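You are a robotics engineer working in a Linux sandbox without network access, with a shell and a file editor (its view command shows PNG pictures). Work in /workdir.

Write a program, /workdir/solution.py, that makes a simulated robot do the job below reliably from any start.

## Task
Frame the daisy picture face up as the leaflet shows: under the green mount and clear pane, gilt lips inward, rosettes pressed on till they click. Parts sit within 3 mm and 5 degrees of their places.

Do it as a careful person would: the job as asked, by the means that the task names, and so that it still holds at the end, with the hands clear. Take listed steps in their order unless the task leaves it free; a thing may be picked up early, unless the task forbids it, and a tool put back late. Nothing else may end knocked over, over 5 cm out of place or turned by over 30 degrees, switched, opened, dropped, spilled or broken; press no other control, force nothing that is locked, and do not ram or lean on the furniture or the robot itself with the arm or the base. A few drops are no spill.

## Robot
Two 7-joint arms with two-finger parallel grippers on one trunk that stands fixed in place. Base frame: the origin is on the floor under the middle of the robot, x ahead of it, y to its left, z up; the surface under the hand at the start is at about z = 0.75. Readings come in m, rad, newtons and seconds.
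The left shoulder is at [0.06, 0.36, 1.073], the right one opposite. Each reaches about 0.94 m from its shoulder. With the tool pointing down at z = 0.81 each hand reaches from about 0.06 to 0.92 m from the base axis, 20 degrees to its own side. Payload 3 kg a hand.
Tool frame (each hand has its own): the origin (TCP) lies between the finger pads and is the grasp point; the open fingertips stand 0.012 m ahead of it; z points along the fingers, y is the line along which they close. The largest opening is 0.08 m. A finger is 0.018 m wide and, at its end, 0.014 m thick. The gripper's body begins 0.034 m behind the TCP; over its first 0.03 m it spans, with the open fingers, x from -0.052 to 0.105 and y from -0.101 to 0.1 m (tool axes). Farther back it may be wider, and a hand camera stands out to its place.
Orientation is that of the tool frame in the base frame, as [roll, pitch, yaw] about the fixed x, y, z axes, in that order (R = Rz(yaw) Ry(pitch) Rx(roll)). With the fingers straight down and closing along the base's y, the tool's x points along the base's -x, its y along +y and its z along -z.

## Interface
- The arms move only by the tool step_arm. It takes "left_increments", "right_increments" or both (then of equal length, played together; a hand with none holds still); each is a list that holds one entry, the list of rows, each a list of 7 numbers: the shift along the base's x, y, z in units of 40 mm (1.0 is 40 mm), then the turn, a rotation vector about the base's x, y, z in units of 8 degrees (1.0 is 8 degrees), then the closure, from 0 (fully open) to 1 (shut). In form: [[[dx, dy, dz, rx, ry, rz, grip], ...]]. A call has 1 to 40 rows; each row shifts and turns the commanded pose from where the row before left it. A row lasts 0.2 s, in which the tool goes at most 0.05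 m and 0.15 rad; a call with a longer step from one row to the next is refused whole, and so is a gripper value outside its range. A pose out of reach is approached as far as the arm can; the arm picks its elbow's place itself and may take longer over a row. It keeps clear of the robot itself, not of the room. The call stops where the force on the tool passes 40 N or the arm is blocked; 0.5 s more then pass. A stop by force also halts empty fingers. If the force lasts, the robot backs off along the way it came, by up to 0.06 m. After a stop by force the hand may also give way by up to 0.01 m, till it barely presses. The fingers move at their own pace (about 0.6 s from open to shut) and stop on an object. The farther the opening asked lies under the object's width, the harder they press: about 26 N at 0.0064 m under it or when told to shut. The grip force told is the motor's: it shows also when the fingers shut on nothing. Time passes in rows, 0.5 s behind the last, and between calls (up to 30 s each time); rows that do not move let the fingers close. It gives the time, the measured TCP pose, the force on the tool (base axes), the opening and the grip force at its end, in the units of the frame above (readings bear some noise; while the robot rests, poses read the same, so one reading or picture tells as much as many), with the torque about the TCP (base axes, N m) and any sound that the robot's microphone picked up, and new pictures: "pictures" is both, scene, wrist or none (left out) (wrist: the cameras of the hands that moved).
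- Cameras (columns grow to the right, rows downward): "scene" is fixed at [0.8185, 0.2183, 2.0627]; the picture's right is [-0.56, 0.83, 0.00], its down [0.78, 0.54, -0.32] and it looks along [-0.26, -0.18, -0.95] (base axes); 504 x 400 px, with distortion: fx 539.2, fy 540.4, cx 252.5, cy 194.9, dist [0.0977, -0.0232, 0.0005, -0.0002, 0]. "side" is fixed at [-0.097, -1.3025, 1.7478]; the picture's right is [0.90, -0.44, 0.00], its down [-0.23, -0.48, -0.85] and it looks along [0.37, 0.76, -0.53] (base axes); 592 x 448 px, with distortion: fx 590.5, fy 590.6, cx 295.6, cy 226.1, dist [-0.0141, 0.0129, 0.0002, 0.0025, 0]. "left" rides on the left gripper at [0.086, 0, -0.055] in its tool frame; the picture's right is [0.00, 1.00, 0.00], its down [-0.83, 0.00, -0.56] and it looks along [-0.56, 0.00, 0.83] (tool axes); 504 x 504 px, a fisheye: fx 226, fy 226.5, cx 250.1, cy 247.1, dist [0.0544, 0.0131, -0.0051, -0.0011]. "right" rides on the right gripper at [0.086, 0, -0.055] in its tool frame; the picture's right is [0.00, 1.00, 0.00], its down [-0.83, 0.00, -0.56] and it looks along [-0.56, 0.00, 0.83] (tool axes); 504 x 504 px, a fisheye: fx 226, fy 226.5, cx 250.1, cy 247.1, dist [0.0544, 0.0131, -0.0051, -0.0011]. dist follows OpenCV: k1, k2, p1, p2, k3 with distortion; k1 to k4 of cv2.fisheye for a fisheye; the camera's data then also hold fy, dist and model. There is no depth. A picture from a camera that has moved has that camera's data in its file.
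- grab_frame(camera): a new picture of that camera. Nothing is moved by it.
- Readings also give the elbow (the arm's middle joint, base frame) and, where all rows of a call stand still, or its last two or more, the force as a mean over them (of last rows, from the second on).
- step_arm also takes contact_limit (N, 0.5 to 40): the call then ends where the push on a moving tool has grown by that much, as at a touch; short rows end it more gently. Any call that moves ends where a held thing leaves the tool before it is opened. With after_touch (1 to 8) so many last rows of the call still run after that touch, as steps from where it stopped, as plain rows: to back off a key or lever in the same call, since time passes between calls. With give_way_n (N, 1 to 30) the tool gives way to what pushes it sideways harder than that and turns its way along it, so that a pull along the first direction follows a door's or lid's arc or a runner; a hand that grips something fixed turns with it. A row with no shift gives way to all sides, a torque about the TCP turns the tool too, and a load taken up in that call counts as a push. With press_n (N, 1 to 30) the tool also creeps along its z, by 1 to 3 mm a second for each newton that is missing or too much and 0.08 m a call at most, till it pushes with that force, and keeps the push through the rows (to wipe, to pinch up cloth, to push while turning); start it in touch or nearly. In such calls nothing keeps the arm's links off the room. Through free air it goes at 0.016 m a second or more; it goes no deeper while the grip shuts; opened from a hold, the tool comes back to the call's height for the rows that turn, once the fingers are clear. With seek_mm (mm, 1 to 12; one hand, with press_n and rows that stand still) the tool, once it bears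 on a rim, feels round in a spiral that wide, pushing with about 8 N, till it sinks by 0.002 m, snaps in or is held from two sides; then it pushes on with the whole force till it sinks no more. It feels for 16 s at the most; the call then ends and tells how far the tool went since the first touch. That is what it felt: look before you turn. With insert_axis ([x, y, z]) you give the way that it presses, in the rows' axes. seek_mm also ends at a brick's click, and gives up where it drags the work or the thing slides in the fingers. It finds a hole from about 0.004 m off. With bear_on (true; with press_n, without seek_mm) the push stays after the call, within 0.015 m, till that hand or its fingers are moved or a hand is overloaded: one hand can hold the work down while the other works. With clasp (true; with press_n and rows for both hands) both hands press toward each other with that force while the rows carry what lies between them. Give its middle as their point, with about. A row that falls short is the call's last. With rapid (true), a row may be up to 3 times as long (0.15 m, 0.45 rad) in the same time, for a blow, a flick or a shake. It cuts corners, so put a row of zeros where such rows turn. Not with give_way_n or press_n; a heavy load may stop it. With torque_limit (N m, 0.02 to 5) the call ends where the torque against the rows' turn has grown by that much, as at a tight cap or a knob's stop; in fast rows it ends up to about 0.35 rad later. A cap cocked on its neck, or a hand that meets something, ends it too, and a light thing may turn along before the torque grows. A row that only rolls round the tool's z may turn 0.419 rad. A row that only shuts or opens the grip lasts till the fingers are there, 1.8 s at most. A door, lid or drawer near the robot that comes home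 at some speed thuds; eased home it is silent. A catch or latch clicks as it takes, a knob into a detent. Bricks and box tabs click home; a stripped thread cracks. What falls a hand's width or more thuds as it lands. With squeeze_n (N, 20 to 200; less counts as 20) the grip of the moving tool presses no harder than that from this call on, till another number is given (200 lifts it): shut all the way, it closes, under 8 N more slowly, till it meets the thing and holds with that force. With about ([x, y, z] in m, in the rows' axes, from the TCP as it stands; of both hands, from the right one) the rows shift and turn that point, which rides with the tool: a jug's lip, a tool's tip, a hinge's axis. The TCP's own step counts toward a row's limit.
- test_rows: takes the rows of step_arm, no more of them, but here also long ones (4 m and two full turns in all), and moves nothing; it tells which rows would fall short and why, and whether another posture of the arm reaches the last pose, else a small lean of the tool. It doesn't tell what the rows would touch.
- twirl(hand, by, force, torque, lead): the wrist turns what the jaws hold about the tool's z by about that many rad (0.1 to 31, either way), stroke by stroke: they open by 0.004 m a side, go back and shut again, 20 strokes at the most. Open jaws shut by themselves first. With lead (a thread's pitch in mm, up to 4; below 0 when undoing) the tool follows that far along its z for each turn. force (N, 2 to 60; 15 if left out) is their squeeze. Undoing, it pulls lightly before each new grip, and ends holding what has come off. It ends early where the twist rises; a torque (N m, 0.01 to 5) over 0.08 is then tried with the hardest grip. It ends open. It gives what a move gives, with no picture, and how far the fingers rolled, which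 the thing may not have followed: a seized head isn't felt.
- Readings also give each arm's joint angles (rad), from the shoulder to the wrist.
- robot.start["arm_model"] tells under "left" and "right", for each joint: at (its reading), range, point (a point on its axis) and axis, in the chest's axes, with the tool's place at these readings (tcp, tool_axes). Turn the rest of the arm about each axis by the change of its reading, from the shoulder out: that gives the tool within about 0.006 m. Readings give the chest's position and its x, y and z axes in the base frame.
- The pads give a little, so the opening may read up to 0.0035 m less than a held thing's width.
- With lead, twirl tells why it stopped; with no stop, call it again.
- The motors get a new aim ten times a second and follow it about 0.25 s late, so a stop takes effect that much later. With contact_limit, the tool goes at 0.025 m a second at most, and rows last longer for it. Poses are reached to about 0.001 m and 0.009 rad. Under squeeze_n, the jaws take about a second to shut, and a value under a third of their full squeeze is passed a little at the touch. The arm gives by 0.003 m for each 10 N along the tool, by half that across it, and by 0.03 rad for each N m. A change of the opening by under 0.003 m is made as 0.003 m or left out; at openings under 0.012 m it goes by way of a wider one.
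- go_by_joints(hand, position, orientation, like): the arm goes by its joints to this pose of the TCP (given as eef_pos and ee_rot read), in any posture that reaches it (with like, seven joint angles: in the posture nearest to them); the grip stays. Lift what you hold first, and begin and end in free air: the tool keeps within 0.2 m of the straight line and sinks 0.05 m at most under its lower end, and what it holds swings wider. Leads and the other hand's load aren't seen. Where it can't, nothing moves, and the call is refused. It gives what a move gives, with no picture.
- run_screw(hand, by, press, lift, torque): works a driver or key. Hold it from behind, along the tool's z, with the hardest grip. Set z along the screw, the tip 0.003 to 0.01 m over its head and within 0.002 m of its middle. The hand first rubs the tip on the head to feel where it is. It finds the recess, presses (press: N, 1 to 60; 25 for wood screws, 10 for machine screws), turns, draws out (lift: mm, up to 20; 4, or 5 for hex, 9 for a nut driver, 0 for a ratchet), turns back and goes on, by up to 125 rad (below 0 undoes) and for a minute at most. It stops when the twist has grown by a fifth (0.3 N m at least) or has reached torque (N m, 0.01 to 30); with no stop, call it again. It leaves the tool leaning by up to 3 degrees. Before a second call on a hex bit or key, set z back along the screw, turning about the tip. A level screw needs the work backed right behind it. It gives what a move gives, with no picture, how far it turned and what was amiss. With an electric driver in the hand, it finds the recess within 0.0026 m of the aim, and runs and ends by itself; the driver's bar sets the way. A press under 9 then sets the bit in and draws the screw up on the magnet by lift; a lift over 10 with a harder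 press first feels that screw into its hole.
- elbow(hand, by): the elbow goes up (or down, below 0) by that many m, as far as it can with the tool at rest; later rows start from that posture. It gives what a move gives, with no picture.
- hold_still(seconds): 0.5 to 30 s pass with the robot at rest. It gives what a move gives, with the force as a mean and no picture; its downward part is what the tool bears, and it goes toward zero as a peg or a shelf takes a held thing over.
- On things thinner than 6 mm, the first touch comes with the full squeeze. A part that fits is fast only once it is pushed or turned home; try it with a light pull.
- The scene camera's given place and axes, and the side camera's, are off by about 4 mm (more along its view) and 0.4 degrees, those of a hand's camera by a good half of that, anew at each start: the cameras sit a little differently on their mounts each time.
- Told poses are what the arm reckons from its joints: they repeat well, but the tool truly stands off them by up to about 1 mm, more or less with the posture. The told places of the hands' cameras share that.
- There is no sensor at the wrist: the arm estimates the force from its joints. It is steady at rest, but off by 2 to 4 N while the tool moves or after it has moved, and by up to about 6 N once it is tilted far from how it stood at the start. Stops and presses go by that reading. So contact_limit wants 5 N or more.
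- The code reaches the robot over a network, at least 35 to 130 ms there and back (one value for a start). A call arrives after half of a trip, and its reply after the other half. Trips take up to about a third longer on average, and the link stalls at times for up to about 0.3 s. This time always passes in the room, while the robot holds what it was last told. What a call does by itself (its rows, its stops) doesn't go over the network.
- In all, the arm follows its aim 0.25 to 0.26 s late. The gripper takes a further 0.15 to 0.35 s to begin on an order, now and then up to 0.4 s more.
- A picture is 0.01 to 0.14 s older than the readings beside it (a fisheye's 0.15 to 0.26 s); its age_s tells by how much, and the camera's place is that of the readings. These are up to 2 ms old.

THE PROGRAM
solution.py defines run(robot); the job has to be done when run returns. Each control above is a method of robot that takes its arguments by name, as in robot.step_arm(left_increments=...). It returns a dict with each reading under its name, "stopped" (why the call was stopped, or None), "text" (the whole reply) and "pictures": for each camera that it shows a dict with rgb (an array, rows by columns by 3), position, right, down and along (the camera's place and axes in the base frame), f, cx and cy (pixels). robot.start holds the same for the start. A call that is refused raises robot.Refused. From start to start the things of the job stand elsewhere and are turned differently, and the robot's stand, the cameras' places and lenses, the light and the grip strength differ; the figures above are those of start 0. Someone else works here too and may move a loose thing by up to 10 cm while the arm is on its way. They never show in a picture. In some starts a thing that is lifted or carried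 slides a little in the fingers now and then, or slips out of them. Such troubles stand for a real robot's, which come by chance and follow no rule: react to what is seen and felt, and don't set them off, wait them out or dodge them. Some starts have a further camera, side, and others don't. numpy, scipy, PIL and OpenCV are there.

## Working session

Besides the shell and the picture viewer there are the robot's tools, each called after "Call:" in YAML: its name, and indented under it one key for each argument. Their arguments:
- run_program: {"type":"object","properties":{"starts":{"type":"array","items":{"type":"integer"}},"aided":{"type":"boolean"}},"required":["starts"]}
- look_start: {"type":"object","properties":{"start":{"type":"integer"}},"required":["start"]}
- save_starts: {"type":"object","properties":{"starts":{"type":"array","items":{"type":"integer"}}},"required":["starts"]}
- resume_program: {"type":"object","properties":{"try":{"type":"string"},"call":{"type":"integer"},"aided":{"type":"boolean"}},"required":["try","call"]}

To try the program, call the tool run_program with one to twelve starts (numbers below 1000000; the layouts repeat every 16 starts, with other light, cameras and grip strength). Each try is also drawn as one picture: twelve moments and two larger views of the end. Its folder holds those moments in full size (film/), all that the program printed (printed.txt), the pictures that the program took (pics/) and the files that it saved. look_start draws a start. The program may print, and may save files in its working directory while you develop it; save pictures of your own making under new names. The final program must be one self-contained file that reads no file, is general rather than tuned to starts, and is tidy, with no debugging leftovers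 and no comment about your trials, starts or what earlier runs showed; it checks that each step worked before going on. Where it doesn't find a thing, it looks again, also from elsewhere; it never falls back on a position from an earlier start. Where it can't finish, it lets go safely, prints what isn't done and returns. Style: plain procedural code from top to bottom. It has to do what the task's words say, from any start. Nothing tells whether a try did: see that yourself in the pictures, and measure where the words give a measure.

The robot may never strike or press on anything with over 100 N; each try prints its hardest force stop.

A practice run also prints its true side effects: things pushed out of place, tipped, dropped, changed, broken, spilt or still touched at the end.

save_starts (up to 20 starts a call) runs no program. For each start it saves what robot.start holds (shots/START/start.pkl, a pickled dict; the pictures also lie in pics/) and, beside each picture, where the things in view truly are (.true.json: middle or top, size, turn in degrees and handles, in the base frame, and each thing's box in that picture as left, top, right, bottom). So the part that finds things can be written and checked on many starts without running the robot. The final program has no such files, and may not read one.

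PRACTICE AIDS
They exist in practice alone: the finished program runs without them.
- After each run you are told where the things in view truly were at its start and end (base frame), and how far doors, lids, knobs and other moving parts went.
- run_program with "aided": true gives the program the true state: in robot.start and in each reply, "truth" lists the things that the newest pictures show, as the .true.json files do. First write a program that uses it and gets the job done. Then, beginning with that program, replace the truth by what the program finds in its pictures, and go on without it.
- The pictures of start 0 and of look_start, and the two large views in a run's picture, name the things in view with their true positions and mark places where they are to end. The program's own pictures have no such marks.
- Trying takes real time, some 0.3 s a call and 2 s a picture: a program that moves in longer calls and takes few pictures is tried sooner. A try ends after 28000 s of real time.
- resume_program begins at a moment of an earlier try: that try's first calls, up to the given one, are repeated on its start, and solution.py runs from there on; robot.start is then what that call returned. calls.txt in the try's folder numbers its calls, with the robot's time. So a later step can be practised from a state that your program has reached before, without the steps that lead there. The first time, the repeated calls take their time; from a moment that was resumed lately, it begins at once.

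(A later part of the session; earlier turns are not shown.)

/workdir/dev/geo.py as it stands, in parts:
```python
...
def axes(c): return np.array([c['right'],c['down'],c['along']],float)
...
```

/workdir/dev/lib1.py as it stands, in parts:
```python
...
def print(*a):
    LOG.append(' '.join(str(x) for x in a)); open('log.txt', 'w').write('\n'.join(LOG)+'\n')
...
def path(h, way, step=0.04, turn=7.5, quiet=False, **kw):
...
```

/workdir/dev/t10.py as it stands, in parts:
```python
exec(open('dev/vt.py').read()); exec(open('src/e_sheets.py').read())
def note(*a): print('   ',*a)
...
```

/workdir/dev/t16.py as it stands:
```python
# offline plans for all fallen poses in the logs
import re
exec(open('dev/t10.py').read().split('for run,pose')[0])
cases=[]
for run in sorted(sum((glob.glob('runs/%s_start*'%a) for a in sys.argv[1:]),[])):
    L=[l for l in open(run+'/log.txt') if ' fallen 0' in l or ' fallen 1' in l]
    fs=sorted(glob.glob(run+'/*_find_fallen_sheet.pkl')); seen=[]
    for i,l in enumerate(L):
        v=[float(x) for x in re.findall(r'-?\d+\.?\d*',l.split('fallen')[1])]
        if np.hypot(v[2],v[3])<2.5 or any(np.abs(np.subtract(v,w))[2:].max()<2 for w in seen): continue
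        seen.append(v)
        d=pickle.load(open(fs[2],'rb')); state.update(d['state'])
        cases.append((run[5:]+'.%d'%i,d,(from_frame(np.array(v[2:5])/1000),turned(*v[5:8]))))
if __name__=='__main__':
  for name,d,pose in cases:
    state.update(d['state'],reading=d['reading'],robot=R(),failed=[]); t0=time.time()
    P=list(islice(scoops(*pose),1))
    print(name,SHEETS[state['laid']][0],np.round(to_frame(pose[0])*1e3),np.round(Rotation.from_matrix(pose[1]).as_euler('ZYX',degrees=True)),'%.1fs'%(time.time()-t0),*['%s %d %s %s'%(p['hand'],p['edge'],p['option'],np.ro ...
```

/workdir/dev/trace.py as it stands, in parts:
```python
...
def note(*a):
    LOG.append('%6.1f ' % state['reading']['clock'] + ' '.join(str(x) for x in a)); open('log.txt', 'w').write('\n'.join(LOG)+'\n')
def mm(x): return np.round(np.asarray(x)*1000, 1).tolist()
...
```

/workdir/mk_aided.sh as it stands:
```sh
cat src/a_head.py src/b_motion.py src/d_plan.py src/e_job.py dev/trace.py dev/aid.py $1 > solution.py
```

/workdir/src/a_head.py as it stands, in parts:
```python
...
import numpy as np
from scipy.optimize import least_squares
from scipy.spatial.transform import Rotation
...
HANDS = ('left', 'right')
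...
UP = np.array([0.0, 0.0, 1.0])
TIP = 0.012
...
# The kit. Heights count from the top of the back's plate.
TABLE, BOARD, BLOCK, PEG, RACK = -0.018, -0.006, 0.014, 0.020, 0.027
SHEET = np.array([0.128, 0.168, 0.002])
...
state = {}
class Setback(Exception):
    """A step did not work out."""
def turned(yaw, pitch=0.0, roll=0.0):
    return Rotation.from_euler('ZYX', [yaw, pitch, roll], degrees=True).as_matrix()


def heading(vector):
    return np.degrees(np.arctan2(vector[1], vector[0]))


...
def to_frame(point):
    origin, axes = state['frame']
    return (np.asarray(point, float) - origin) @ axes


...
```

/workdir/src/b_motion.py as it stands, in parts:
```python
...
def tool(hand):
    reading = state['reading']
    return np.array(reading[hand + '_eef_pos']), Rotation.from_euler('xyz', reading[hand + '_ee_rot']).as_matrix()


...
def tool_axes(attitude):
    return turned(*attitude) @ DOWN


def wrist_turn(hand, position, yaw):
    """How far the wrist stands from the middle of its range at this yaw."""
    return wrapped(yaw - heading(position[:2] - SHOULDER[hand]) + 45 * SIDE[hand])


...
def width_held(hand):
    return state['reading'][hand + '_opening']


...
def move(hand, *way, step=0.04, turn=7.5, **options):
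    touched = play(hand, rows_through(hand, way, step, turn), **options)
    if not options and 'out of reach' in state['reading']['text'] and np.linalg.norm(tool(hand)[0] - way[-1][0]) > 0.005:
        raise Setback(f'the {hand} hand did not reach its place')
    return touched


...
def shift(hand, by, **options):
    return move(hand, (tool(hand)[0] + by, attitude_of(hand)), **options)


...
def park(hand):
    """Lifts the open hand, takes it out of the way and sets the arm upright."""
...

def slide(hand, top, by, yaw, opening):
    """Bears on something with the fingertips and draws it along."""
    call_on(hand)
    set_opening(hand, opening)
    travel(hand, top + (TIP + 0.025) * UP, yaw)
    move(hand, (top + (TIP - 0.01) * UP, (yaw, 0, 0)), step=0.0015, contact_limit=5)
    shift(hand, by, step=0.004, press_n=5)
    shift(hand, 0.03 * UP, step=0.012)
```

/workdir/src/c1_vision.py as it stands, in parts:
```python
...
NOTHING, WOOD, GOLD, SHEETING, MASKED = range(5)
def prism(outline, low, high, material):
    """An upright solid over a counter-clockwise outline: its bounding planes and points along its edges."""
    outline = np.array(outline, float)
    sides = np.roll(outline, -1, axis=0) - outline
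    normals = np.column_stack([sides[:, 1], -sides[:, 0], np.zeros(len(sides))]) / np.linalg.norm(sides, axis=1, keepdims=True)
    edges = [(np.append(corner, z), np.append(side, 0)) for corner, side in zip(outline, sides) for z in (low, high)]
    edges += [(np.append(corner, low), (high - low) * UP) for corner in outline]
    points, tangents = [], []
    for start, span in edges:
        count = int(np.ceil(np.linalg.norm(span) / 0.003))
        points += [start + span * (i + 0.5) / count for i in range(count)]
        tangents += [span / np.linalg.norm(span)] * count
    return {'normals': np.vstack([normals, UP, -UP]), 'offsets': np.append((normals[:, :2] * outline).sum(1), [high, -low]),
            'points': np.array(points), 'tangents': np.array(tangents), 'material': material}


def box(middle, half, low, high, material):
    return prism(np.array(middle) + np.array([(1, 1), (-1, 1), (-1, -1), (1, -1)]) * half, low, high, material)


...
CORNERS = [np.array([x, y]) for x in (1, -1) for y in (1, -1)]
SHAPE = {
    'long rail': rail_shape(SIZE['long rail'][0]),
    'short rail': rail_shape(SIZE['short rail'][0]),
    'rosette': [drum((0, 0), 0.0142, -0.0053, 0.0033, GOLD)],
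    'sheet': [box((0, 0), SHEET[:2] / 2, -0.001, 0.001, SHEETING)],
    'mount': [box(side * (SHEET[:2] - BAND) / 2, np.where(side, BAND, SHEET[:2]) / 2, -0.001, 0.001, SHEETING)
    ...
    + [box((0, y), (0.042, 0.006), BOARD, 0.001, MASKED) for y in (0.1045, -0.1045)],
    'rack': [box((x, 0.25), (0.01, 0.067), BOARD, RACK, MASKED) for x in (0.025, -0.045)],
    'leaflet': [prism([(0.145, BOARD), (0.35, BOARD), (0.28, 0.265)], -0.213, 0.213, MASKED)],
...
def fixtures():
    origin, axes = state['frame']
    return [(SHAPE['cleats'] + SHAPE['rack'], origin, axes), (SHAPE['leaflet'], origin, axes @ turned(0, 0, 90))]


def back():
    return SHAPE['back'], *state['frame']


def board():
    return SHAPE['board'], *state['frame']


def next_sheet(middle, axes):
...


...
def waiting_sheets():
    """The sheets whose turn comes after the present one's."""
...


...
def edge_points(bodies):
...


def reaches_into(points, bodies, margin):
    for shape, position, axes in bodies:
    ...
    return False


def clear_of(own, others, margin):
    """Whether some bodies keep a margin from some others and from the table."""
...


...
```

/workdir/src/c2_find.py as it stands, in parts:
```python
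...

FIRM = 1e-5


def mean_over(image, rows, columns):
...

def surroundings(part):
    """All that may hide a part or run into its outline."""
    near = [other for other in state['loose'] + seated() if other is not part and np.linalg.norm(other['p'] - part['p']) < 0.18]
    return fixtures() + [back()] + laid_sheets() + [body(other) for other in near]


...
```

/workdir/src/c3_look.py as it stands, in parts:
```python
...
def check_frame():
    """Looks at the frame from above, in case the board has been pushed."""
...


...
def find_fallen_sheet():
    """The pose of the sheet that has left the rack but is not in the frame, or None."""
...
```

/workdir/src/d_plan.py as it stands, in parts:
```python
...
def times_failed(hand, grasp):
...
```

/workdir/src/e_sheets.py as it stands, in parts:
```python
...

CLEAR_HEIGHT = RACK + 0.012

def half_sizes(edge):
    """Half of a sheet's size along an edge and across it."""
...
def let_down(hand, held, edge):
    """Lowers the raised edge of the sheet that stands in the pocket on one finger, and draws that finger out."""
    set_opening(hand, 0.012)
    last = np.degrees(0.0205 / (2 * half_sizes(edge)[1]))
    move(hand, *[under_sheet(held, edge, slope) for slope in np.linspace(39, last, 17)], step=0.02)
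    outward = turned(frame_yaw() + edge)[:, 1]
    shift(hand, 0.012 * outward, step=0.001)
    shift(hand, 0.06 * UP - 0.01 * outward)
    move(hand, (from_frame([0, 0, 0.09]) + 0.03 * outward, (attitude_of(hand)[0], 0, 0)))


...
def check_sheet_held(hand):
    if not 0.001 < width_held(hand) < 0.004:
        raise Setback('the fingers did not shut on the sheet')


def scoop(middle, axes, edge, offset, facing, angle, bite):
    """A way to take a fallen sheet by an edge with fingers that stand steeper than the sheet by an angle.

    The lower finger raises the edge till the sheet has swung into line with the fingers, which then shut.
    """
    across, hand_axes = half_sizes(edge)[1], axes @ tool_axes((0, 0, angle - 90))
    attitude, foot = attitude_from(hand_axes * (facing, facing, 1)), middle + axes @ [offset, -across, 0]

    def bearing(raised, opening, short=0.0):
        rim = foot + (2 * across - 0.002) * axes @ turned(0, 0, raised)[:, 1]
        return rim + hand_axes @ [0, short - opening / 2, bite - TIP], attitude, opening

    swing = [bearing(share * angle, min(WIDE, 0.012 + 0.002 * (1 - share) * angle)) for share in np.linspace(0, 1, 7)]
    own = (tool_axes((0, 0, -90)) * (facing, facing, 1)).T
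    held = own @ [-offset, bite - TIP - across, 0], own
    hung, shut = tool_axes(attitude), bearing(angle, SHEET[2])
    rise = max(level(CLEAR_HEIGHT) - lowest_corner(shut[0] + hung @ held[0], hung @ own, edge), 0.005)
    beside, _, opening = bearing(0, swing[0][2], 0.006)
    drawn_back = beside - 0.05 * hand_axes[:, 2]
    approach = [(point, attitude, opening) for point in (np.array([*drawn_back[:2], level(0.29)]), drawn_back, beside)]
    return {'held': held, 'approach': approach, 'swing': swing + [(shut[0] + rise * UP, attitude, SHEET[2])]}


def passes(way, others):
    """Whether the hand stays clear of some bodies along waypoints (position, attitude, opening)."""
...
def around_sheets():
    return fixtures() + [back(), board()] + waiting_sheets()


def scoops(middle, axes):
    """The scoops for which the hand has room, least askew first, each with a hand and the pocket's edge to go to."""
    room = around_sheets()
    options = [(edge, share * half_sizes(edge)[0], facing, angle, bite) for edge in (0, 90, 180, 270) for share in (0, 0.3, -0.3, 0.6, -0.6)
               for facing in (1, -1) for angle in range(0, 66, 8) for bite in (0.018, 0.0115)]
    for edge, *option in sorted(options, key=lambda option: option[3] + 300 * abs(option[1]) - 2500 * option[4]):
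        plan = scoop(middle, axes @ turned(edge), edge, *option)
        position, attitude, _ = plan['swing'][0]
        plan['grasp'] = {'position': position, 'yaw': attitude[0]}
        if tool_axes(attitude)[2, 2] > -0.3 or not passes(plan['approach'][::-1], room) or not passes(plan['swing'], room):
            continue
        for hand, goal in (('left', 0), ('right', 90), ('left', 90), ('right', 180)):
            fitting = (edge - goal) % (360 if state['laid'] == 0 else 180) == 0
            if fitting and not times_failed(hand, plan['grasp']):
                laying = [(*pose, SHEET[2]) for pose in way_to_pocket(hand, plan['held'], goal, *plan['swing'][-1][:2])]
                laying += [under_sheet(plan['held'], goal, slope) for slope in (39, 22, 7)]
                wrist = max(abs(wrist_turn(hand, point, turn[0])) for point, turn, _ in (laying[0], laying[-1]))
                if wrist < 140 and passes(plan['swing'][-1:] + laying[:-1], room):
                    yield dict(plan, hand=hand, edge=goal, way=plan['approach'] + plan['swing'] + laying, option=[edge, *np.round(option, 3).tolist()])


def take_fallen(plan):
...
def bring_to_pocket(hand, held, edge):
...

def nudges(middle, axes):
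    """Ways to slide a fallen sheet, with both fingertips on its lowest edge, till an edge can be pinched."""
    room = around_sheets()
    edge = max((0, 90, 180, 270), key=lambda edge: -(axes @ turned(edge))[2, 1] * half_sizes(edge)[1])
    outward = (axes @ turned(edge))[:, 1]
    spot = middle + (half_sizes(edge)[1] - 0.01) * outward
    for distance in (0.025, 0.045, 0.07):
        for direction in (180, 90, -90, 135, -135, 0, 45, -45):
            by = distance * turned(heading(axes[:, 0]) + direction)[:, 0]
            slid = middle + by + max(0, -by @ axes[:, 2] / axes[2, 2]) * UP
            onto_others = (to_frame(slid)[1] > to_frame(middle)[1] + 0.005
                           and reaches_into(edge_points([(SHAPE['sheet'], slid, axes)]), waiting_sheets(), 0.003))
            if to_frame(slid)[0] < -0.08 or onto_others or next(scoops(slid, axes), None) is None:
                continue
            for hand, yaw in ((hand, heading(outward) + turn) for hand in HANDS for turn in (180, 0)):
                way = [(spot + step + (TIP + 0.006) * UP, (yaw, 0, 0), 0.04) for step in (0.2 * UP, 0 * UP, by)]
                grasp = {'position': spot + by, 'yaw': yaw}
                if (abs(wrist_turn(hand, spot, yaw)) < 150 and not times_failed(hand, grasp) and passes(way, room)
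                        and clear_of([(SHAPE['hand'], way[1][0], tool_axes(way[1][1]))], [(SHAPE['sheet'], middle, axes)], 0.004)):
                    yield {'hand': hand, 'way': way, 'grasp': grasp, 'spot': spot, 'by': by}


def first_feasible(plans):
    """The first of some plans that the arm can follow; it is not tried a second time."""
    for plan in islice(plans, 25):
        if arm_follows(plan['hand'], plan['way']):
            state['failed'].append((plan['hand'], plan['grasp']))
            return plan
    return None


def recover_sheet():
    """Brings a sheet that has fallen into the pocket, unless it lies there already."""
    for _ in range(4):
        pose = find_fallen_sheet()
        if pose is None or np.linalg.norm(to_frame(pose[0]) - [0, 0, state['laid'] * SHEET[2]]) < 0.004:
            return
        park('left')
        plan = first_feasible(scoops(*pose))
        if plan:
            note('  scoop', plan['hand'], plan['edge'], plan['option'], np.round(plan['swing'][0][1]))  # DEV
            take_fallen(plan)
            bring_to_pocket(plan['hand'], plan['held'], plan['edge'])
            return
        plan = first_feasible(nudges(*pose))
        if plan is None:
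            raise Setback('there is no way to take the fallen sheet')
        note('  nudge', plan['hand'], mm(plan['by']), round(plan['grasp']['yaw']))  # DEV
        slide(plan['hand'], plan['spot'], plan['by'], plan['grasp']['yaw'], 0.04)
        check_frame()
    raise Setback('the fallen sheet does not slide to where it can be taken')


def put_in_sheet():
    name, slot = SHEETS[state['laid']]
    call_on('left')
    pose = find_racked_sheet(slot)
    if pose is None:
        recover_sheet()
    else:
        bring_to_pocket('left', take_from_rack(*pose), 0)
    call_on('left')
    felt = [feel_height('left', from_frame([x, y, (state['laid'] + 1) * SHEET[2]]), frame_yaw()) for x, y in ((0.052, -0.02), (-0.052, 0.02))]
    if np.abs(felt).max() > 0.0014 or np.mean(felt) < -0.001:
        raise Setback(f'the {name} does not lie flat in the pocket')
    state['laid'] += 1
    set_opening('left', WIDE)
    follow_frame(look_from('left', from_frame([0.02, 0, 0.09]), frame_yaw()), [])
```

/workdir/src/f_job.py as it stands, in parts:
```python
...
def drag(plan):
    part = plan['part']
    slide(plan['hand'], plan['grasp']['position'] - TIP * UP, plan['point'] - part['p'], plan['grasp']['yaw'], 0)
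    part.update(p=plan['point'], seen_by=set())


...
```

View /workdir/pics/t17.png

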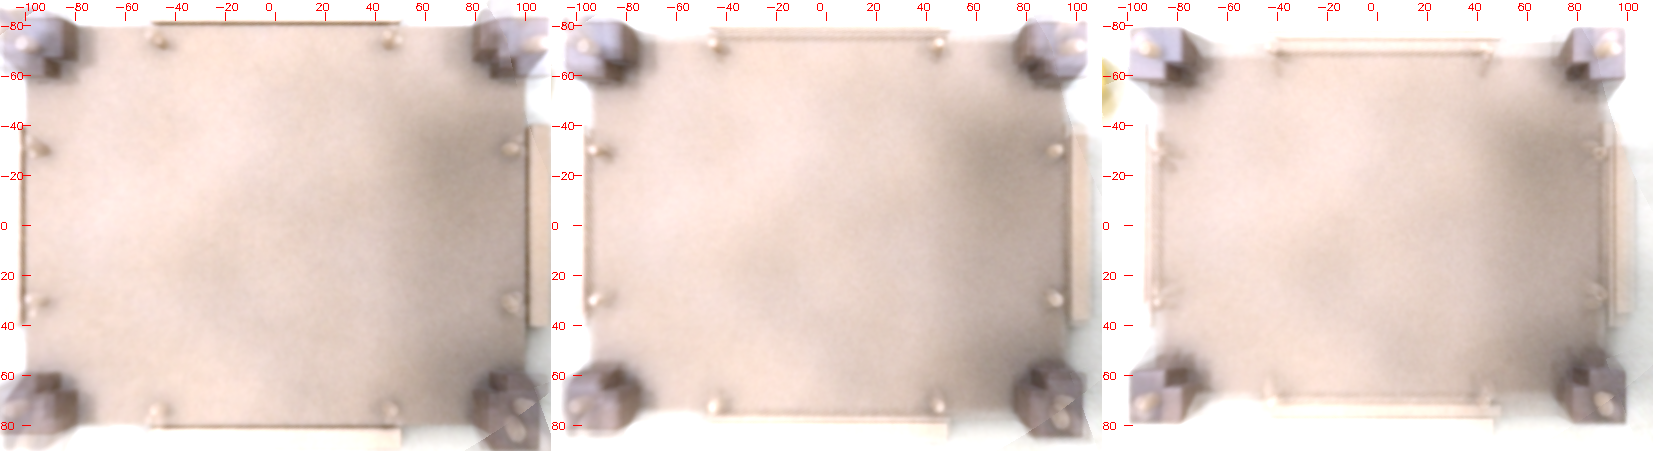

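```bash
cd /workdir && python3 - <<'EOF'
def sub(f,a,b):
    s=open(f).read(); assert s.count(a)==1,(f,a,s.count(a)); open(f,'w').write(s.replace(a,b))
sub('src/a_head.py',"import least_squares","import least_squares, linprog")
sub('src/a_head.py',"TABLE, BOARD, BLOCK, PEG, RACK = -0.018, -0.006, 0.014, 0.020, 0.027","TABLE, BOARD, PIN, BLOCK, PEG, RACK = -0.018, -0.006, 0.007, 0.014, 0.020, 0.027")
sub('src/c1_vision.py',"""    'rack': [box""","""    'pins': [box(corner * place, (0.002, 0.002), 0, PIN, NOTHING) for corner in CORNERS for place in ((0.072, 0.045), (0.03, 0.092))],
    'notched blocks': [box(corner * place, half, 0, BLOCK, NOTHING) for corner in CORNERS
                       for place, half in (((0.0723, 0.089), (0.0073, 0.0106)), ((0.069, 0.0923), (0.0106, 0.0073)))],
    'rack': [box""")
sub('src/c1_vision.py',"""            'points': np.array(points),""","""            'outline': outline, 'top': high, 'points': np.array(points),""")
sub('src/b_motion.py','''def slide(hand, top, by, yaw, opening):
    """Bears on something with the fingertips and draws it along."""''','''def slide(hand, top, path, yaw, opening):
    """Bears on something with the fingertips and draws it through a path of offsets from there."""''')
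sub('src/b_motion.py',"    shift(hand, by, step=0.004, press_n=5)\n","    move(hand, *[(tool(hand)[0] + by, (yaw, 0, 0)) for by in path], step=0.003, press_n=5)\n")
sub('src/f_job.py',"plan['point'] - part['p'], plan['grasp']['yaw'], 0)","[plan['point'] - part['p']], plan['grasp']['yaw'], 0)")
s=open('src/e_sheets.py').read()
s=s.replace("if not 0.001 < width_held(hand) < 0.004:","if not 0.0006 < width_held(hand) < 0.004:")
s=s.replace("    last = np.degrees(0.0205 / (2 * half_sizes(edge)[1]))\n","    over_pins = min(0.004, 0.2 * abs(held[0] @ held[1][:, 0]))\n    last = np.degrees((0.0205 + over_pins) / (2 * half_sizes(edge)[1]))\n")
s=s.replace("""    def bearing(raised, opening, short=0.0):
        rim = foot + (2 * across - 0.002) * axes @ turned(0, 0, raised)[:, 1]
        return rim + hand_axes @ [0, short - opening / 2, bite - TIP], attitude, opening
""","""    def bearing(share, opening, short=0.0):
        rim = foot + (2 * across - 0.002) * axes @ turned(0, 0, share * angle)[:, 1]
        return rim + hand_axes @ [0, short - opening / 2, np.interp(share, (0.5, 1), (bite, BITE)) - TIP], attitude, opening
""").replace("bearing(share * angle, min(","bearing(share, min(").replace("[-offset, bite - TIP - across, 0]","[-offset, BITE - TIP - across, 0]").replace("bearing(angle, SHEET[2])","bearing(1, SHEET[2])")
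s=s.replace("CLEAR_HEIGHT = RACK + 0.012","CLEAR_HEIGHT, BITE = RACK + 0.012, 0.018")
s=s.replace("for bite in (0.018, 0.0115)]","for bite in (BITE, 0.012, 0.007)]")
s=s.replace("fixtures() + [back(), board()]","fixtures() + [back(), board(), (SHAPE['pins'], *state['frame'])]")
a=s.index('def nudges'); b=s.index('def first_feasible')
s=s[:a]+'''def slides_to(middle, axes, spot, by, inset):
    """The pose in which a sheet ends when it is pressed at a spot and slid along, or None if it would catch on something."""
    steps, pressed = int(np.linalg.norm(by) / 0.002) + 1, spot - middle
    for step in range(steps):
        middle = middle + by / steps
        (middle, axes), lifted = resting(middle, axes, 0.9 * pressed, inset)
        if lifted > (0.001 + 0.003 * np.hypot(*axes[:2, 2]) if step else 0.004):
            return None
    return resting(middle, axes, np.zeros(3), inset)[0]


def in_pocket(middle):
    return np.linalg.norm(to_frame(middle) - [0, 0, (state['laid'] + 0.5) * SHEET[2]]) < 0.003


def low_edge(middle, axes):
    """A spot for the fingertips by a sheet's lowest edge, and the way out through that edge."""
    edge = max((0, 90, 180, 270), key=lambda edge: -(axes @ turned(edge))[2, 1] * half_sizes(edge)[1])
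    outward = (axes @ turned(edge))[:, 1]
    return middle + (half_sizes(edge)[1] - 0.01) * outward, outward


def slidings(middle, axes, path, opening):
    """The ways in which a hand has room to slide a sheet by its lowest edge."""
    spot, outward = low_edge(middle, axes)
    for hand, yaw in ((hand, heading(outward) + turn) for hand in HANDS for turn in (180, 0)):
        way = [(spot + step + (TIP + 0.006) * UP, (yaw, 0, 0), opening) for step in (0.2 * UP, 0 * UP, path[-1])]
        grasp = {'position': spot + path[-1], 'yaw': yaw}
        if (abs(wrist_turn(hand, spot, yaw)) < 150 and not times_failed(hand, grasp) and passes(way, around_sheets())
                and clear_of([(SHAPE['hand'], way[1][0], tool_axes(way[1][1]))], [next_sheet(middle, axes)], 0.004)):
            yield {'hand': hand, 'way': way, 'grasp': grasp, 'slide': (spot, path, yaw, opening)}


def pushes_home(middle, axes):
    """Ways to slide a sheet that lies on the frame into the pocket, wiggling its corners into their notches."""
    (spot, outward), by = low_edge(middle, axes), (state['frame'][0] - middle) * (1, 1, 0)
    end = slides_to(middle, axes, spot, by, 0.004) if np.linalg.norm(by) < 0.08 else None
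    if end is not None and in_pocket(end[0]):
        wiggle = [(-0.005, 0.0025), (-0.003, -0.0025)] if by @ outward > 0.006 else []
        yield from slidings(middle, axes, [by + turned(heading(outward)) @ [*off, 0] for off in wiggle + [(0.002, 0)]], 0)


def nudges(middle, axes):
    """Ways to slide a fallen sheet to where it can be scooped up or pushed home."""
    for distance in (0.015, 0.03, 0.05, 0.07):
        for direction in (180, 90, -90, 135, -135, 0, 45, -45):
            by = distance * turned(heading(axes[:, 0]) + direction)[:, 0]
            end = slides_to(middle, axes, low_edge(middle, axes)[0], by, 0.0015)
            if end is None or to_frame(end[0])[0] < min(-0.08, to_frame(middle)[0]):
                continue
            onto_others = by @ state['frame'][1][:, 1] > 0.005 and reaches_into(edge_points([next_sheet(*end)]), waiting_sheets(), 0.003)
            if not onto_others and (any(pushes_home(*end)) or any(scoops(*end))):
                yield from slidings(middle, axes, [by], 0.04)


'''+s[b:]
a=s.index('def recover_sheet'); b=s.index('def put_in_sheet')
s=s[:a]+'''def recover_sheet():
    """Brings a sheet that has fallen into the pocket, unless it lies there already."""
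    for _ in range(5):
        pose = find_fallen_sheet()
        if pose is None or in_pocket(pose[0]):
            return
        park('left')
        plan = first_feasible(pushes_home(*pose)) or first_feasible(scoops(*pose)) or first_feasible(nudges(*pose))
        if plan is None:
            raise Setback('there is no way to take the fallen sheet')
        note('  plan', plan['hand'], *([mm(plan['slide'][1]), round(plan['slide'][2]), plan['slide'][3]] if 'slide' in plan else [plan['edge'], plan['option'], np.round(plan['swing'][0][1])]))  # DEV
        if 'slide' not in plan:
            take_fallen(plan)
            bring_to_pocket(plan['hand'], plan['held'], plan['edge'])
            return
        slide(plan['hand'], *plan['slide'])
        check_frame()
    raise Setback('the fallen sheet does not slide to where it can be taken')


'''+s[b:]
open('src/e_sheets.py','w').write(s)

s=open('src/c2_find.py').read()
s=s.replace('''def surroundings(part):''','''def resting(middle, axes, pressed, inset):
    """The pose in which a sheet comes to rest on the kit under a load at an offset from its middle.

    The sheet counts as smaller by an inset. Also tells how far the kit reaches up through the given pose.
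    """
    centre, own = to_frame(middle), state['frame'][1].T @ axes
    stack = [dict(SHAPE['sheet'][0], top=state['laid'] * SHEET[2])]
    ground = stack + SHAPE['back'][:1] + SHAPE['back'][5:] + [solid for name in GROUND for solid in SHAPE[name]]
    supports = []
    for solid in next_sheet(middle, axes)[0]:
        outline = centre[:2] + (solid['outline'] * (1 - 2 * inset / SHEET[:2])) @ own[:2, :2].T
        supports += [(*corner, TABLE) for corner in outline]
        for other in ground:
            area, corners = cv2.intersectConvexConvex(np.float32(1000 * outline), np.float32(1000 * other['outline']))
            supports += [(*corner / 1000, other['top']) for corner in corners[:, 0]] if area > 0 else []
    supports = np.array(supports) - centre + SHEET[2] / 2 * UP
    plane = linprog([*(pressed @ state['frame'][1])[:2], 1], -np.column_stack([supports[:, :2], np.ones(len(supports))]),
                    -supports[:, 2], bounds=[(-2, 2), (-2, 2), (None, None)]).x
    normal = state['frame'][1] @ [-plane[0], -plane[1], 1]
    tilt = Rotation.align_vectors([normal], [axes[:, 2]])[0].as_matrix()
    return (middle + plane[2] * UP, tilt @ axes), (supports @ own[:, 2]).max() / own[2, 2]


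def surroundings(part):''')
s=s.replace("FIRM = 1e-5\n","FIRM = 1e-5\nGROUND = ('board', 'cleats', 'pins', 'notched blocks', 'rack')\n")
open('src/c2_find.py','w').write(s)
EOF
cat >> dev/t16.py <<'EOF'
    r,l=resting(*pose,np.zeros(3),0.0015); H=list(islice(pushes_home(*pose),1)); t0=time.time(); N=[] if P or H else list(islice(nudges(*pose),1))
    print('      rest',np.round(to_frame(r[0])[2]*1e3),np.round(Rotation.from_matrix(r[1]).as_euler('ZYX',degrees=True))[1:],'in %.1f'%(l*1e3),'HOME' if H else '',*['NUDGE %s %.0fs'%(mm(p['slide'][1]),time.time()-t0) for p in N],'' if P or H or N else 'NOTHING')
EOF
python3 dev/t16.py 019 020 021 | paste - - | sed 's/_start/_/; s/\. / /g; s/\.\]/]/g; s/  */ /g'
```

```text
019_15.0 picture [ 5 185 38] [-5 -0 31] 1.0s right 90 [90, 0.025, 1.0, 40.0, 0.012] [ 85 -31 -50]	 rest 28.0 [-0 -0] in 6.0 
019_15.1 picture [ -9 142 24] [-21 11 8] 0.4s right 90 [90, 0.0, 1.0, 32.0, 0.018] [ 68 -8 -47]	 rest 25.0 [2 4] in 1.8 
019_16.0 pane [ 8 391 6] [ -6 -0 -16] 1.1s left 0 [180, 0.0, 1.0, 56.0, 0.018] [174 0 -18]	 rest 7.0 [ -0 -17] in 1.1 
019_19.0 mount [-11 260 97] [-0 -0 56] 2.3s right 90 [90, 0.0, 1.0, 40.0, 0.018] [ 90 -56 -50]	 rest 28.0 [-0 -0] in -0.5 
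019_20.0 pane [-33 185 29] [ 1 1 18] 0.8s left 0 [0, 0.019, 1.0, 32.0, 0.018] [ 1 1 -41]	 rest 28.0 [ 0 -0] in 1.2 
019_27.0 mount [-30 194 20] [ 4 -10 10] 4.4s right 90 [90, 0.05, 1.0, 64.0, 0.007] [ 96 -10 -36]	 rest 21.0 [-11 9] in 1.4 
019_27.1 mount [-98 174 14] [ 4 -17 0] 7.2s	 rest 14.0 [-17 0] in -0.4 NUDGE [[1.0, -15.0, -0.0]] 10s 
019_27.2 mount [-17 47 13] [68 -6 2] 2.0s right 180 [0, 0.038, 1.0, 48.0, 0.012] [ 68 -5 -40]	 rest 14.0 [-5 4] in 2.9 HOME 
019_28.0 picture [ 15 114 18] [-13 -5 8] 2.2s right 90 [90, 0.025, 1.0, 56.0, 0.007] [ 78 -8 -39]	 rest 19.0 [-5 9] in 1.4 
019_28.1 picture [16 91 16] [-19 -7 2] 4.0s	 rest 14.0 [-7 2] in -1.5 NUDGE [[6.6, -13.5, -0.0]] 6s 
019_28.2 picture [ 3 49 14] [-19 -7 2] 1.7s left 0 [0, 0.038, 1.0, 64.0, 0.018] [-19 -7 -24]	 rest 13.0 [-7 2] in -0.8 
019_28.3 picture [23 42 14] [-18 -0 8] 0.8s left 0 [0, 0.019, 1.0, 56.0, 0.018] [-18 -0 -26]	 rest 13.0 [-0 8] in -0.6 
020_0.0 picture [-1 65 13] [ 0 -0 8] 2.3s right 90 [90, 0.05, 1.0, 56.0, 0.012] [ 90 -8 -34]	 rest 12.0 [-0 8] in -0.2 HOME 
020_0.1 picture [16 72 14] [ 5 -8 3] 3.5s	 rest 13.0 [-8 3] in 0.0 NUDGE [[-2.4, 29.9, 0.0]] 24s 
020_0.2 picture [64 32 16] [ 5 -7 5] 1.0s left 0 [0, 0.038, 1.0, 56.0, 0.018] [ 5 -7 -29]	 rest 15.0 [-6 5] in 0.0 
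020_0.3 picture [60 6 14] [-5 -4 5] 2.6s left 0 [0, -0.038, 1.0, 56.0, 0.007] [ -5 -4 -29]	 rest 13.0 [-3 6] in -0.1 
020_1.0 pane [-0 15 17] [ 1 -2 -8] 0.5s left 0 [180, 0.0, 1.0, 40.0, 0.018] [-179 2 -42]	 rest 10.0 [-0 4] in 10.6 
020_1.1 pane [-1 26 29] [ 1 -4 -5] 0.5s left 0 [180, 0.0, 1.0, 40.0, 0.018] [-179 4 -45]	 rest 11.0 [-0 4] in -3.4 HOME 
020_1.2 pane [ 0 15 10] [ 0 -0 4] 2.7s	 rest 10.0 [-0 4] in 1.1 HOME 
020_12.0 mount [-10 259 98] [-0 0 56] 1.3s right 90 [90, 0.0, 1.0, 32.0, 0.018] [ 90 -56 -58]	 rest 28.0 [0 0] in -2.1 
020_13.0 picture [ 5 186 39] [-8 -0 32] 1.1s right 90 [90, 0.025, 1.0, 32.0, 0.007] [ 82 -32 -58]	 rest 28.0 [ 0 -0] in 6.1 
020_13.1 picture [ -7 191 40] [-11 -0 32] 1.3s right 90 [90, 0.025, 1.0, 32.0, 0.007] [ 79 -32 -58]	 rest 28.0 [ 0 -0] in 6.2 
020_13.2 picture [-10 195 40] [-16 -0 33] 1.6s right 90 [90, 0.0, 1.0, 56.0, 0.012] [ 75 -33 -34]	 rest 28.0 [ 0 -0] in 2.5 
020_13.8 picture [-29 182 41] [-14 -0 33] 0.6s right 90 [90, 0.025, 1.0, 40.0, 0.018] [ 76 -33 -50]	 rest 28.0 [ 4 17] in 6.3 
020_14.0 pane [ 1 13 20] [-0 -0 2] 2.4s left 0 [0, 0.0, 1.0, 64.0, 0.012] [ -0 -0 -24]	 rest 10.0 [0 4] in -7.6 HOME 
020_14.1 pane [27 17 16] [ 6 -2 5] 1.9s left 0 [0, 0.0, 1.0, 64.0, 0.012] [ 6 -2 -21]	 rest 14.0 [-1 5] in -1.9 HOME 
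020_15.0 mount [21 54 12] [-7 -4 3] 2.6s	 rest 11.0 [-4 2] in -0.5 NUDGE [[1.9, 14.9, 0.0]] 2s 
020_15.1 mount [41 67 3] [-9 0 -1] 2.0s	 rest 3.0 [ 1 -1] in -0.5 NOTHING
020_2.0 picture [ 8 25 12] [-4 -7 2] 5.5s	 rest 12.0 [-7 2] in -0.5 HOME 
020_2.1 picture [47 21 14] [-4 -4 6] 1.8s left 0 [0, 0.038, 1.0, 64.0, 0.018] [ -4 -4 -21]	 rest 13.0 [-3 6] in -0.4 HOME 
020_2.2 picture [22 5 12] [ 0 -3 5] 3.1s left 0 [0, 0.0, 1.0, 64.0, 0.007] [ 0 -3 -21]	 rest 11.0 [-2 6] in -0.6 HOME 
020_3.0 mount [ -6 170 100] [ 1 -0 -68] 0.2s left 0 [180, 0.0, 1.0, 0.0, 0.018] [-179 0 -22]	 rest 17.0 [ 6 29] in 5.0 
021_109.0 mount [ 0 3 13] [-0 0 4] 3.6s left 0 [0, 0.0, 1.0, 64.0, 0.007] [ -0 0 -22]	 rest 9.0 [0 4] in -2.7 HOME 
021_109.1 mount [-10 7 12] [-6 5 -1] 3.5s right 90 [90, 0.0, 1.0, 64.0, 0.007] [ 84 1 -21]	 rest 9.0 [ 6 -0] in -1.4 HOME 
021_109.2 mount [-16 9 12] [-9 6 -1] 3.2s right 90 [90, -0.05, 1.0, 48.0, 0.007] [ 81 1 -36]	 rest 9.0 [ 6 -0] in -1.3 
021_118.0 mount [-35 203 21] [ 4 -11 9] 5.1s	 rest 21.0 [-13 9] in 1.3 NUDGE [[-15.0, -1.0, 0.0]] 3s 
021_118.2 mount [-45 199 13] [ 0 0 13] 1.6s right 90 [90, 0.05, 1.0, 56.0, 0.018] [ 90 -13 -34]	 rest 19.0 [-10 9] in 18.6 
021_118.3 mount [-3 -1 11] [-3 4 0] 3.9s	 rest 9.0 [ 0 -4] in 0.6 HOME 
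021_118.4 mount [-24 -1 12] [-2 6 -1] 2.1s right 90 [90, 0.0, 1.0, 56.0, 0.012] [ 88 1 -28]	 rest 10.0 [ 7 -0] in -0.8 HOME 
```

```bash
cd /workdir && ls && cat mk.sh && wc -l src/*.py && cat src/a_head.py src/b_motion.py
```

```text
dev
mk.sh
mk_aided.sh
old
pics
runs
shots
solution.py
src
start0
tr.py
# mk.sh [extra.py]: development build with logging; mk.sh final: the plain build
if [ "$1" = final ]; then cat src/[a-f]*.py | grep -v '# DEV' > solution.py; else cat src/[a-f]*.py dev/trace.py $1 > solution.py; fi
python3 -m pyflakes solution.py 2>/dev/null; python3 -c "import ast;ast.parse(open('solution.py').read())"
   85 src/a_head.py
  197 src/b_motion.py
  291 src/c1_vision.py
  205 src/c2_find.py
  169 src/c3_look.py
  225 src/d_plan.py
  286 src/e_sheets.py
  178 src/f_job.py
 1636 total
"""Frames the daisy picture as the leaflet shows.

The picture, the mount and the pane go into the frame's back, the long and then the short rails go
onto their pins with the gilt lips inward, and the four rosettes are pressed on till they click.

Lengths are in metres and angles in degrees. A pose is a pair (position, rotation matrix). The frame's
own axes have their origin in the middle of the back's plate, x toward the leaflet and y toward the rack.
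"""
from itertools import islice

import cv2
import numpy as np
from scipy.optimize import least_squares, linprog
from scipy.spatial.transform import Rotation

# The robot.
HANDS = ('left', 'right')
SHOULDER = {'left': np.array([0.06, 0.36]), 'right': np.array([0.06, -0.36])}
SIDE = {'left': 1, 'right': -1}
DOWN = np.diag([-1.0, 1.0, -1.0])
UP = np.array([0.0, 0.0, 1.0])
TIP = 0.012
NEAREST, FARTHEST = 0.27, 0.785
WIDE = 0.08
UPRIGHT_ARM = [-0.5, -0.46, 0.0, 2.6, 0.0, 1.0, -0.5]

# The kit. Heights count from the top of the back's plate.
TABLE, BOARD, PIN, BLOCK, PEG, RACK = -0.018, -0.006, 0.007, 0.014, 0.020, 0.027
SHEET = np.array([0.128, 0.168, 0.002])
PLAY, BAND, SLOPE = 0.001, 0.014, 42
SHEETS = (('picture', 0.197), ('mount', 0.258), ('pane', 0.297))
SIZE = {'long rail': np.array([0.155, 0.022, 0.014]), 'short rail': np.array([0.115, 0.022, 0.014]),
        'rosette': np.array([0.029, 0.029, 0.012])}
SEATS = {'long rail': [(0.069, 0, 0.007, 90), (-0.069, 0, 0.007, -90)],
         'short rail': [(0, 0.089, 0.007, 180), (0, -0.089, 0.007, 0)],
         'rosette': [(x, y, 0.021, 0) for x in (0.07, -0.07) for y in (0.09, -0.09)]}

MOST_STEPS, MOST_SETBACKS = 120, 12

# What is known of the robot and the room while the program runs.
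state = {}


class Setback(Exception):
    """A step did not work out."""


def turned(yaw, pitch=0.0, roll=0.0):
    return Rotation.from_euler('ZYX', [yaw, pitch, roll], degrees=True).as_matrix()


def heading(vector):
    return np.degrees(np.arctan2(vector[1], vector[0]))


def wrapped(angle):
    return (angle + 180) % 360 - 180


def lean(part):
    return np.degrees(np.arccos(np.clip(part['R'][2, 2], -1, 1)))


def from_frame(point):
    origin, axes = state['frame']
    return origin + np.asarray(point, float) @ axes.T


def to_frame(point):
    origin, axes = state['frame']
    return (np.asarray(point, float) - origin) @ axes


def frame_yaw():
    return heading(state['frame'][1][:, 0])


def level(height):
    return state['frame'][0][2] + height


def seated():
    """The rails and rosettes that are in their places."""
    return [{'kind': kind, 'p': from_frame(seat[:3]), 'R': turned(frame_yaw() + seat[3])}
            for kind, seats in SEATS.items() for seat in seats if seat not in state['free'][kind]]
# ---------------------------------------------------------------- moving the arms
# A hand's attitude is (yaw, pitch, roll) counted from fingers straight down, camera toward the robot.

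def tool(hand):
    reading = state['reading']
    return np.array(reading[hand + '_eef_pos']), Rotation.from_euler('xyz', reading[hand + '_ee_rot']).as_matrix()


def other_hand(hand):
    return 'left' if hand == 'right' else 'right'


def tool_axes(attitude):
    return turned(*attitude) @ DOWN


def wrist_turn(hand, position, yaw):
    """How far the wrist stands from the middle of its range at this yaw."""
    return wrapped(yaw - heading(position[:2] - SHOULDER[hand]) + 45 * SIDE[hand])


def unwound(hand, position, attitude):
    """The same attitude, with the yaw counted through the wrist's range."""
    middle = heading(position[:2] - SHOULDER[hand]) - 45 * SIDE[hand]
    return np.array([middle + wrist_turn(hand, position, attitude[0]), *attitude[1:]])


def attitude_from(axes):
    return Rotation.from_matrix(axes @ DOWN).as_euler('ZYX', degrees=True)


def attitude_of(hand):
    position, axes = tool(hand)
    return unwound(hand, position, attitude_from(axes))


def hand_for(held, point, axes):
    """The hand's pose that brings what it holds to a pose."""
    hand_axes = axes @ held[1].T
    return point - hand_axes @ held[0], attitude_from(hand_axes)


def within_reach(hand, position, yaw):
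    distance = np.linalg.norm(position[:2] - SHOULDER[hand])
    return NEAREST <= distance <= FARTHEST and abs(wrist_turn(hand, position, yaw)) <= 150


def width_held(hand):
    return state['reading'][hand + '_opening']


def rows_through(hand, way, step, turn):
    """Rows from where the hand is through waypoints (position, attitude) or (position, attitude, opening)."""
    position, attitude, opening = tool(hand)[0], attitude_of(hand), state['opening'][hand]
    rows = []
    for waypoint in way:
        shift = waypoint[0] - position
        swing = unwound(hand, waypoint[0], waypoint[1]) - attitude
        spread = waypoint[2] - opening if len(waypoint) > 2 else 0.0
        count = int(np.ceil(max(np.linalg.norm(shift) / step, np.hypot(abs(swing[0]) + abs(swing[2]), swing[1]) / turn, 1)))
        for _ in range(count):
            spin = Rotation.from_matrix(turned(*(attitude + swing / count)) @ turned(*attitude).T)
            position, attitude, opening = position + shift / count, attitude + swing / count, opening + spread / count
            row = [*(shift / count / 0.04), *(spin.as_rotvec(degrees=True) / 8), np.clip(1 - opening / WIDE, 0, 1)]
            rows.append([float(value) for value in row])
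    return rows


def play(hand, rows, **options):
    """Runs the rows and tells whether a touch ended them early."""
    for first in range(0, len(rows), 40):
        batch = rows[first:first + 40]
        reading = state['reading'] = state['robot'].step_arm(**{hand + '_increments': [batch]}, **options)
        state['opening'][hand] = WIDE * (1 - batch[-1][6])
        state['clicked'] |= 'snap' in reading['text'] or 'click' in reading['text']
        if reading['stopped']:
            if 'left the tool' in reading['stopped']:
                raise Setback('the part slipped out of the fingers')
            if 'contact_limit' not in options and 'press_n' not in options:
                raise Setback(f"the {hand} hand was stopped: {reading['stopped']}")
            return True
    return False


def move(hand, *way, step=0.04, turn=7.5, **options):
    touched = play(hand, rows_through(hand, way, step, turn), **options)
    if not options and 'out of reach' in state['reading']['text'] and np.linalg.norm(tool(hand)[0] - way[-1][0]) > 0.005:
        raise Setback(f'the {hand} hand did not reach its place')
    return touched


def arm_follows(hand, way):
    verdict = state['robot'].test_rows(**{hand + '_increments': [rows_through(hand, way, 1.0, 60)]})
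    return 'fall short' not in verdict['text']


def shift(hand, by, **options):
    return move(hand, (tool(hand)[0] + by, attitude_of(hand)), **options)


def settle(hand, position, attitude):
    """Takes out what is left of the error after a move."""
    for _ in range(2):
        off = np.abs(tool(hand)[0] - position).max()
        askew = np.abs(wrapped(attitude_of(hand) - attitude)).max()
        if off < 0.0004 and askew < 0.2:
            return
        move(hand, (position, attitude), step=0.005, turn=2)


def comes_down(hand, pose, step):
    """Lowers the hand gently and tells whether nothing was in the way."""
    return any(not move(hand, pose, step=step, contact_limit=7) or tool(hand)[0][2] < pose[0][2] + 0.002 for _ in range(2))


def set_opening(hand, opening):
    if abs(opening - state['opening'][hand]) > 1e-6:
        play(hand, [[0.0] * 6 + [float(np.clip(1 - opening / WIDE, 0, 1))]])


def route(start, start_yaw, goal, goal_yaw, height):
    """Waypoints from one place to another at a height, turning only where the leaflet leaves room."""
    def clear_of_leaflet(point):
        x, y, _ = to_frame(point)
        return np.array([*from_frame([min(x, 0.02), y, 0])[:2], point[2]])

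    above_start, above_goal = np.array([*start[:2], max(height, start[2])]), np.array([*goal[:2], max(height, goal[2])])
    leave, arrive = clear_of_leaflet(above_start), clear_of_leaflet(above_goal)
    way = [(above_start, start_yaw), (leave, start_yaw), (0.75 * leave + 0.25 * arrive, start_yaw),
           (0.25 * leave + 0.75 * arrive, goal_yaw), (arrive, goal_yaw), (above_goal, goal_yaw), (goal, goal_yaw)]
    before = [start] + [point for point, _ in way]
    return [(point, (yaw, 0, 0)) for (point, yaw), last in zip(way, before)
            if np.linalg.norm(point - last) > 1e-6 or point is goal]


def park(hand):
    """Lifts the open hand, takes it out of the way and sets the arm upright."""
    if state['parked'][hand]:
        return
    position, attitude = tool(hand)[0], attitude_of(hand)
    rest = np.array([0.40, 0.55 * SIDE[hand], 1.05])
    outward = position[:2] - SHOULDER[hand]
    drawn_in = SHOULDER[hand] + outward * np.clip(np.linalg.norm(outward), 0.35, 0.7) / np.linalg.norm(outward)
    play(hand, rows_through(hand, [(np.array([*position[:2], max(position[2], 0.87)]), attitude),
                                   (np.array([*drawn_in, rest[2]]), attitude, WIDE), (rest, (0, 0, 0))], 0.045, 7.5))
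    reading = state['reading']
    if abs(reading[hand + '_joint angles'][2]) > 0.3:
        state['reading'] = state['robot'].go_by_joints(hand=hand, position=reading[hand + '_eef_pos'],
                                                       orientation=reading[hand + '_ee_rot'], like=UPRIGHT_ARM)
    state['parked'][hand] = True


def untwist():
    """Parks an arm whose shoulder has wound itself toward the end of its range."""
    for hand in HANDS:
        if abs(state['reading'][hand + '_joint angles'][0]) > 1.7:
            park(hand)


def call_on(hand):
    """Gives the board to one hand."""
    park(other_hand(hand))
    state['parked'][hand] = False
    state['frame'] = state['frames'].get(hand, state['frame'])


def travel(hand, goal, yaw):
    """Takes the empty hand to a place over the board, above all that stands on it."""
    call_on(hand)
    start = tool(hand)[0]
    over_sheets = state['laid'] < len(SHEETS) and max(to_frame(start)[1], to_frame(goal)[1]) > 0.06
    move(hand, *route(start, attitude_of(hand)[0], goal, yaw, level(0.22 if over_sheets else 0.07)))


def feel_height(hand, point, yaw, doubt=0.002):
    """Comes down on a point with shut fingers and tells how much higher its surface lies than expected."""
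    set_opening(hand, 0)
    travel(hand, point + (TIP + 0.025) * UP, yaw)
    for limit in (6, 10):
        move(hand, (point + (TIP - 0.006 - doubt) * UP, (yaw, 0, 0)), step=0.0015, contact_limit=limit)
        excess = tool(hand)[0][2] - TIP - point[2]
        if excess < doubt:
            break
    shift(hand, 0.03 * UP, step=0.015)
    return excess


def slide(hand, top, path, yaw, opening):
    """Bears on something with the fingertips and draws it through a path of offsets from there."""
    call_on(hand)
    set_opening(hand, opening)
    travel(hand, top + (TIP + 0.025) * UP, yaw)
    move(hand, (top + (TIP - 0.01) * UP, (yaw, 0, 0)), step=0.0015, contact_limit=5)
    move(hand, *[(tool(hand)[0] + by, (yaw, 0, 0)) for by in path], step=0.003, press_n=5)
    shift(hand, 0.03 * UP, step=0.012)
```

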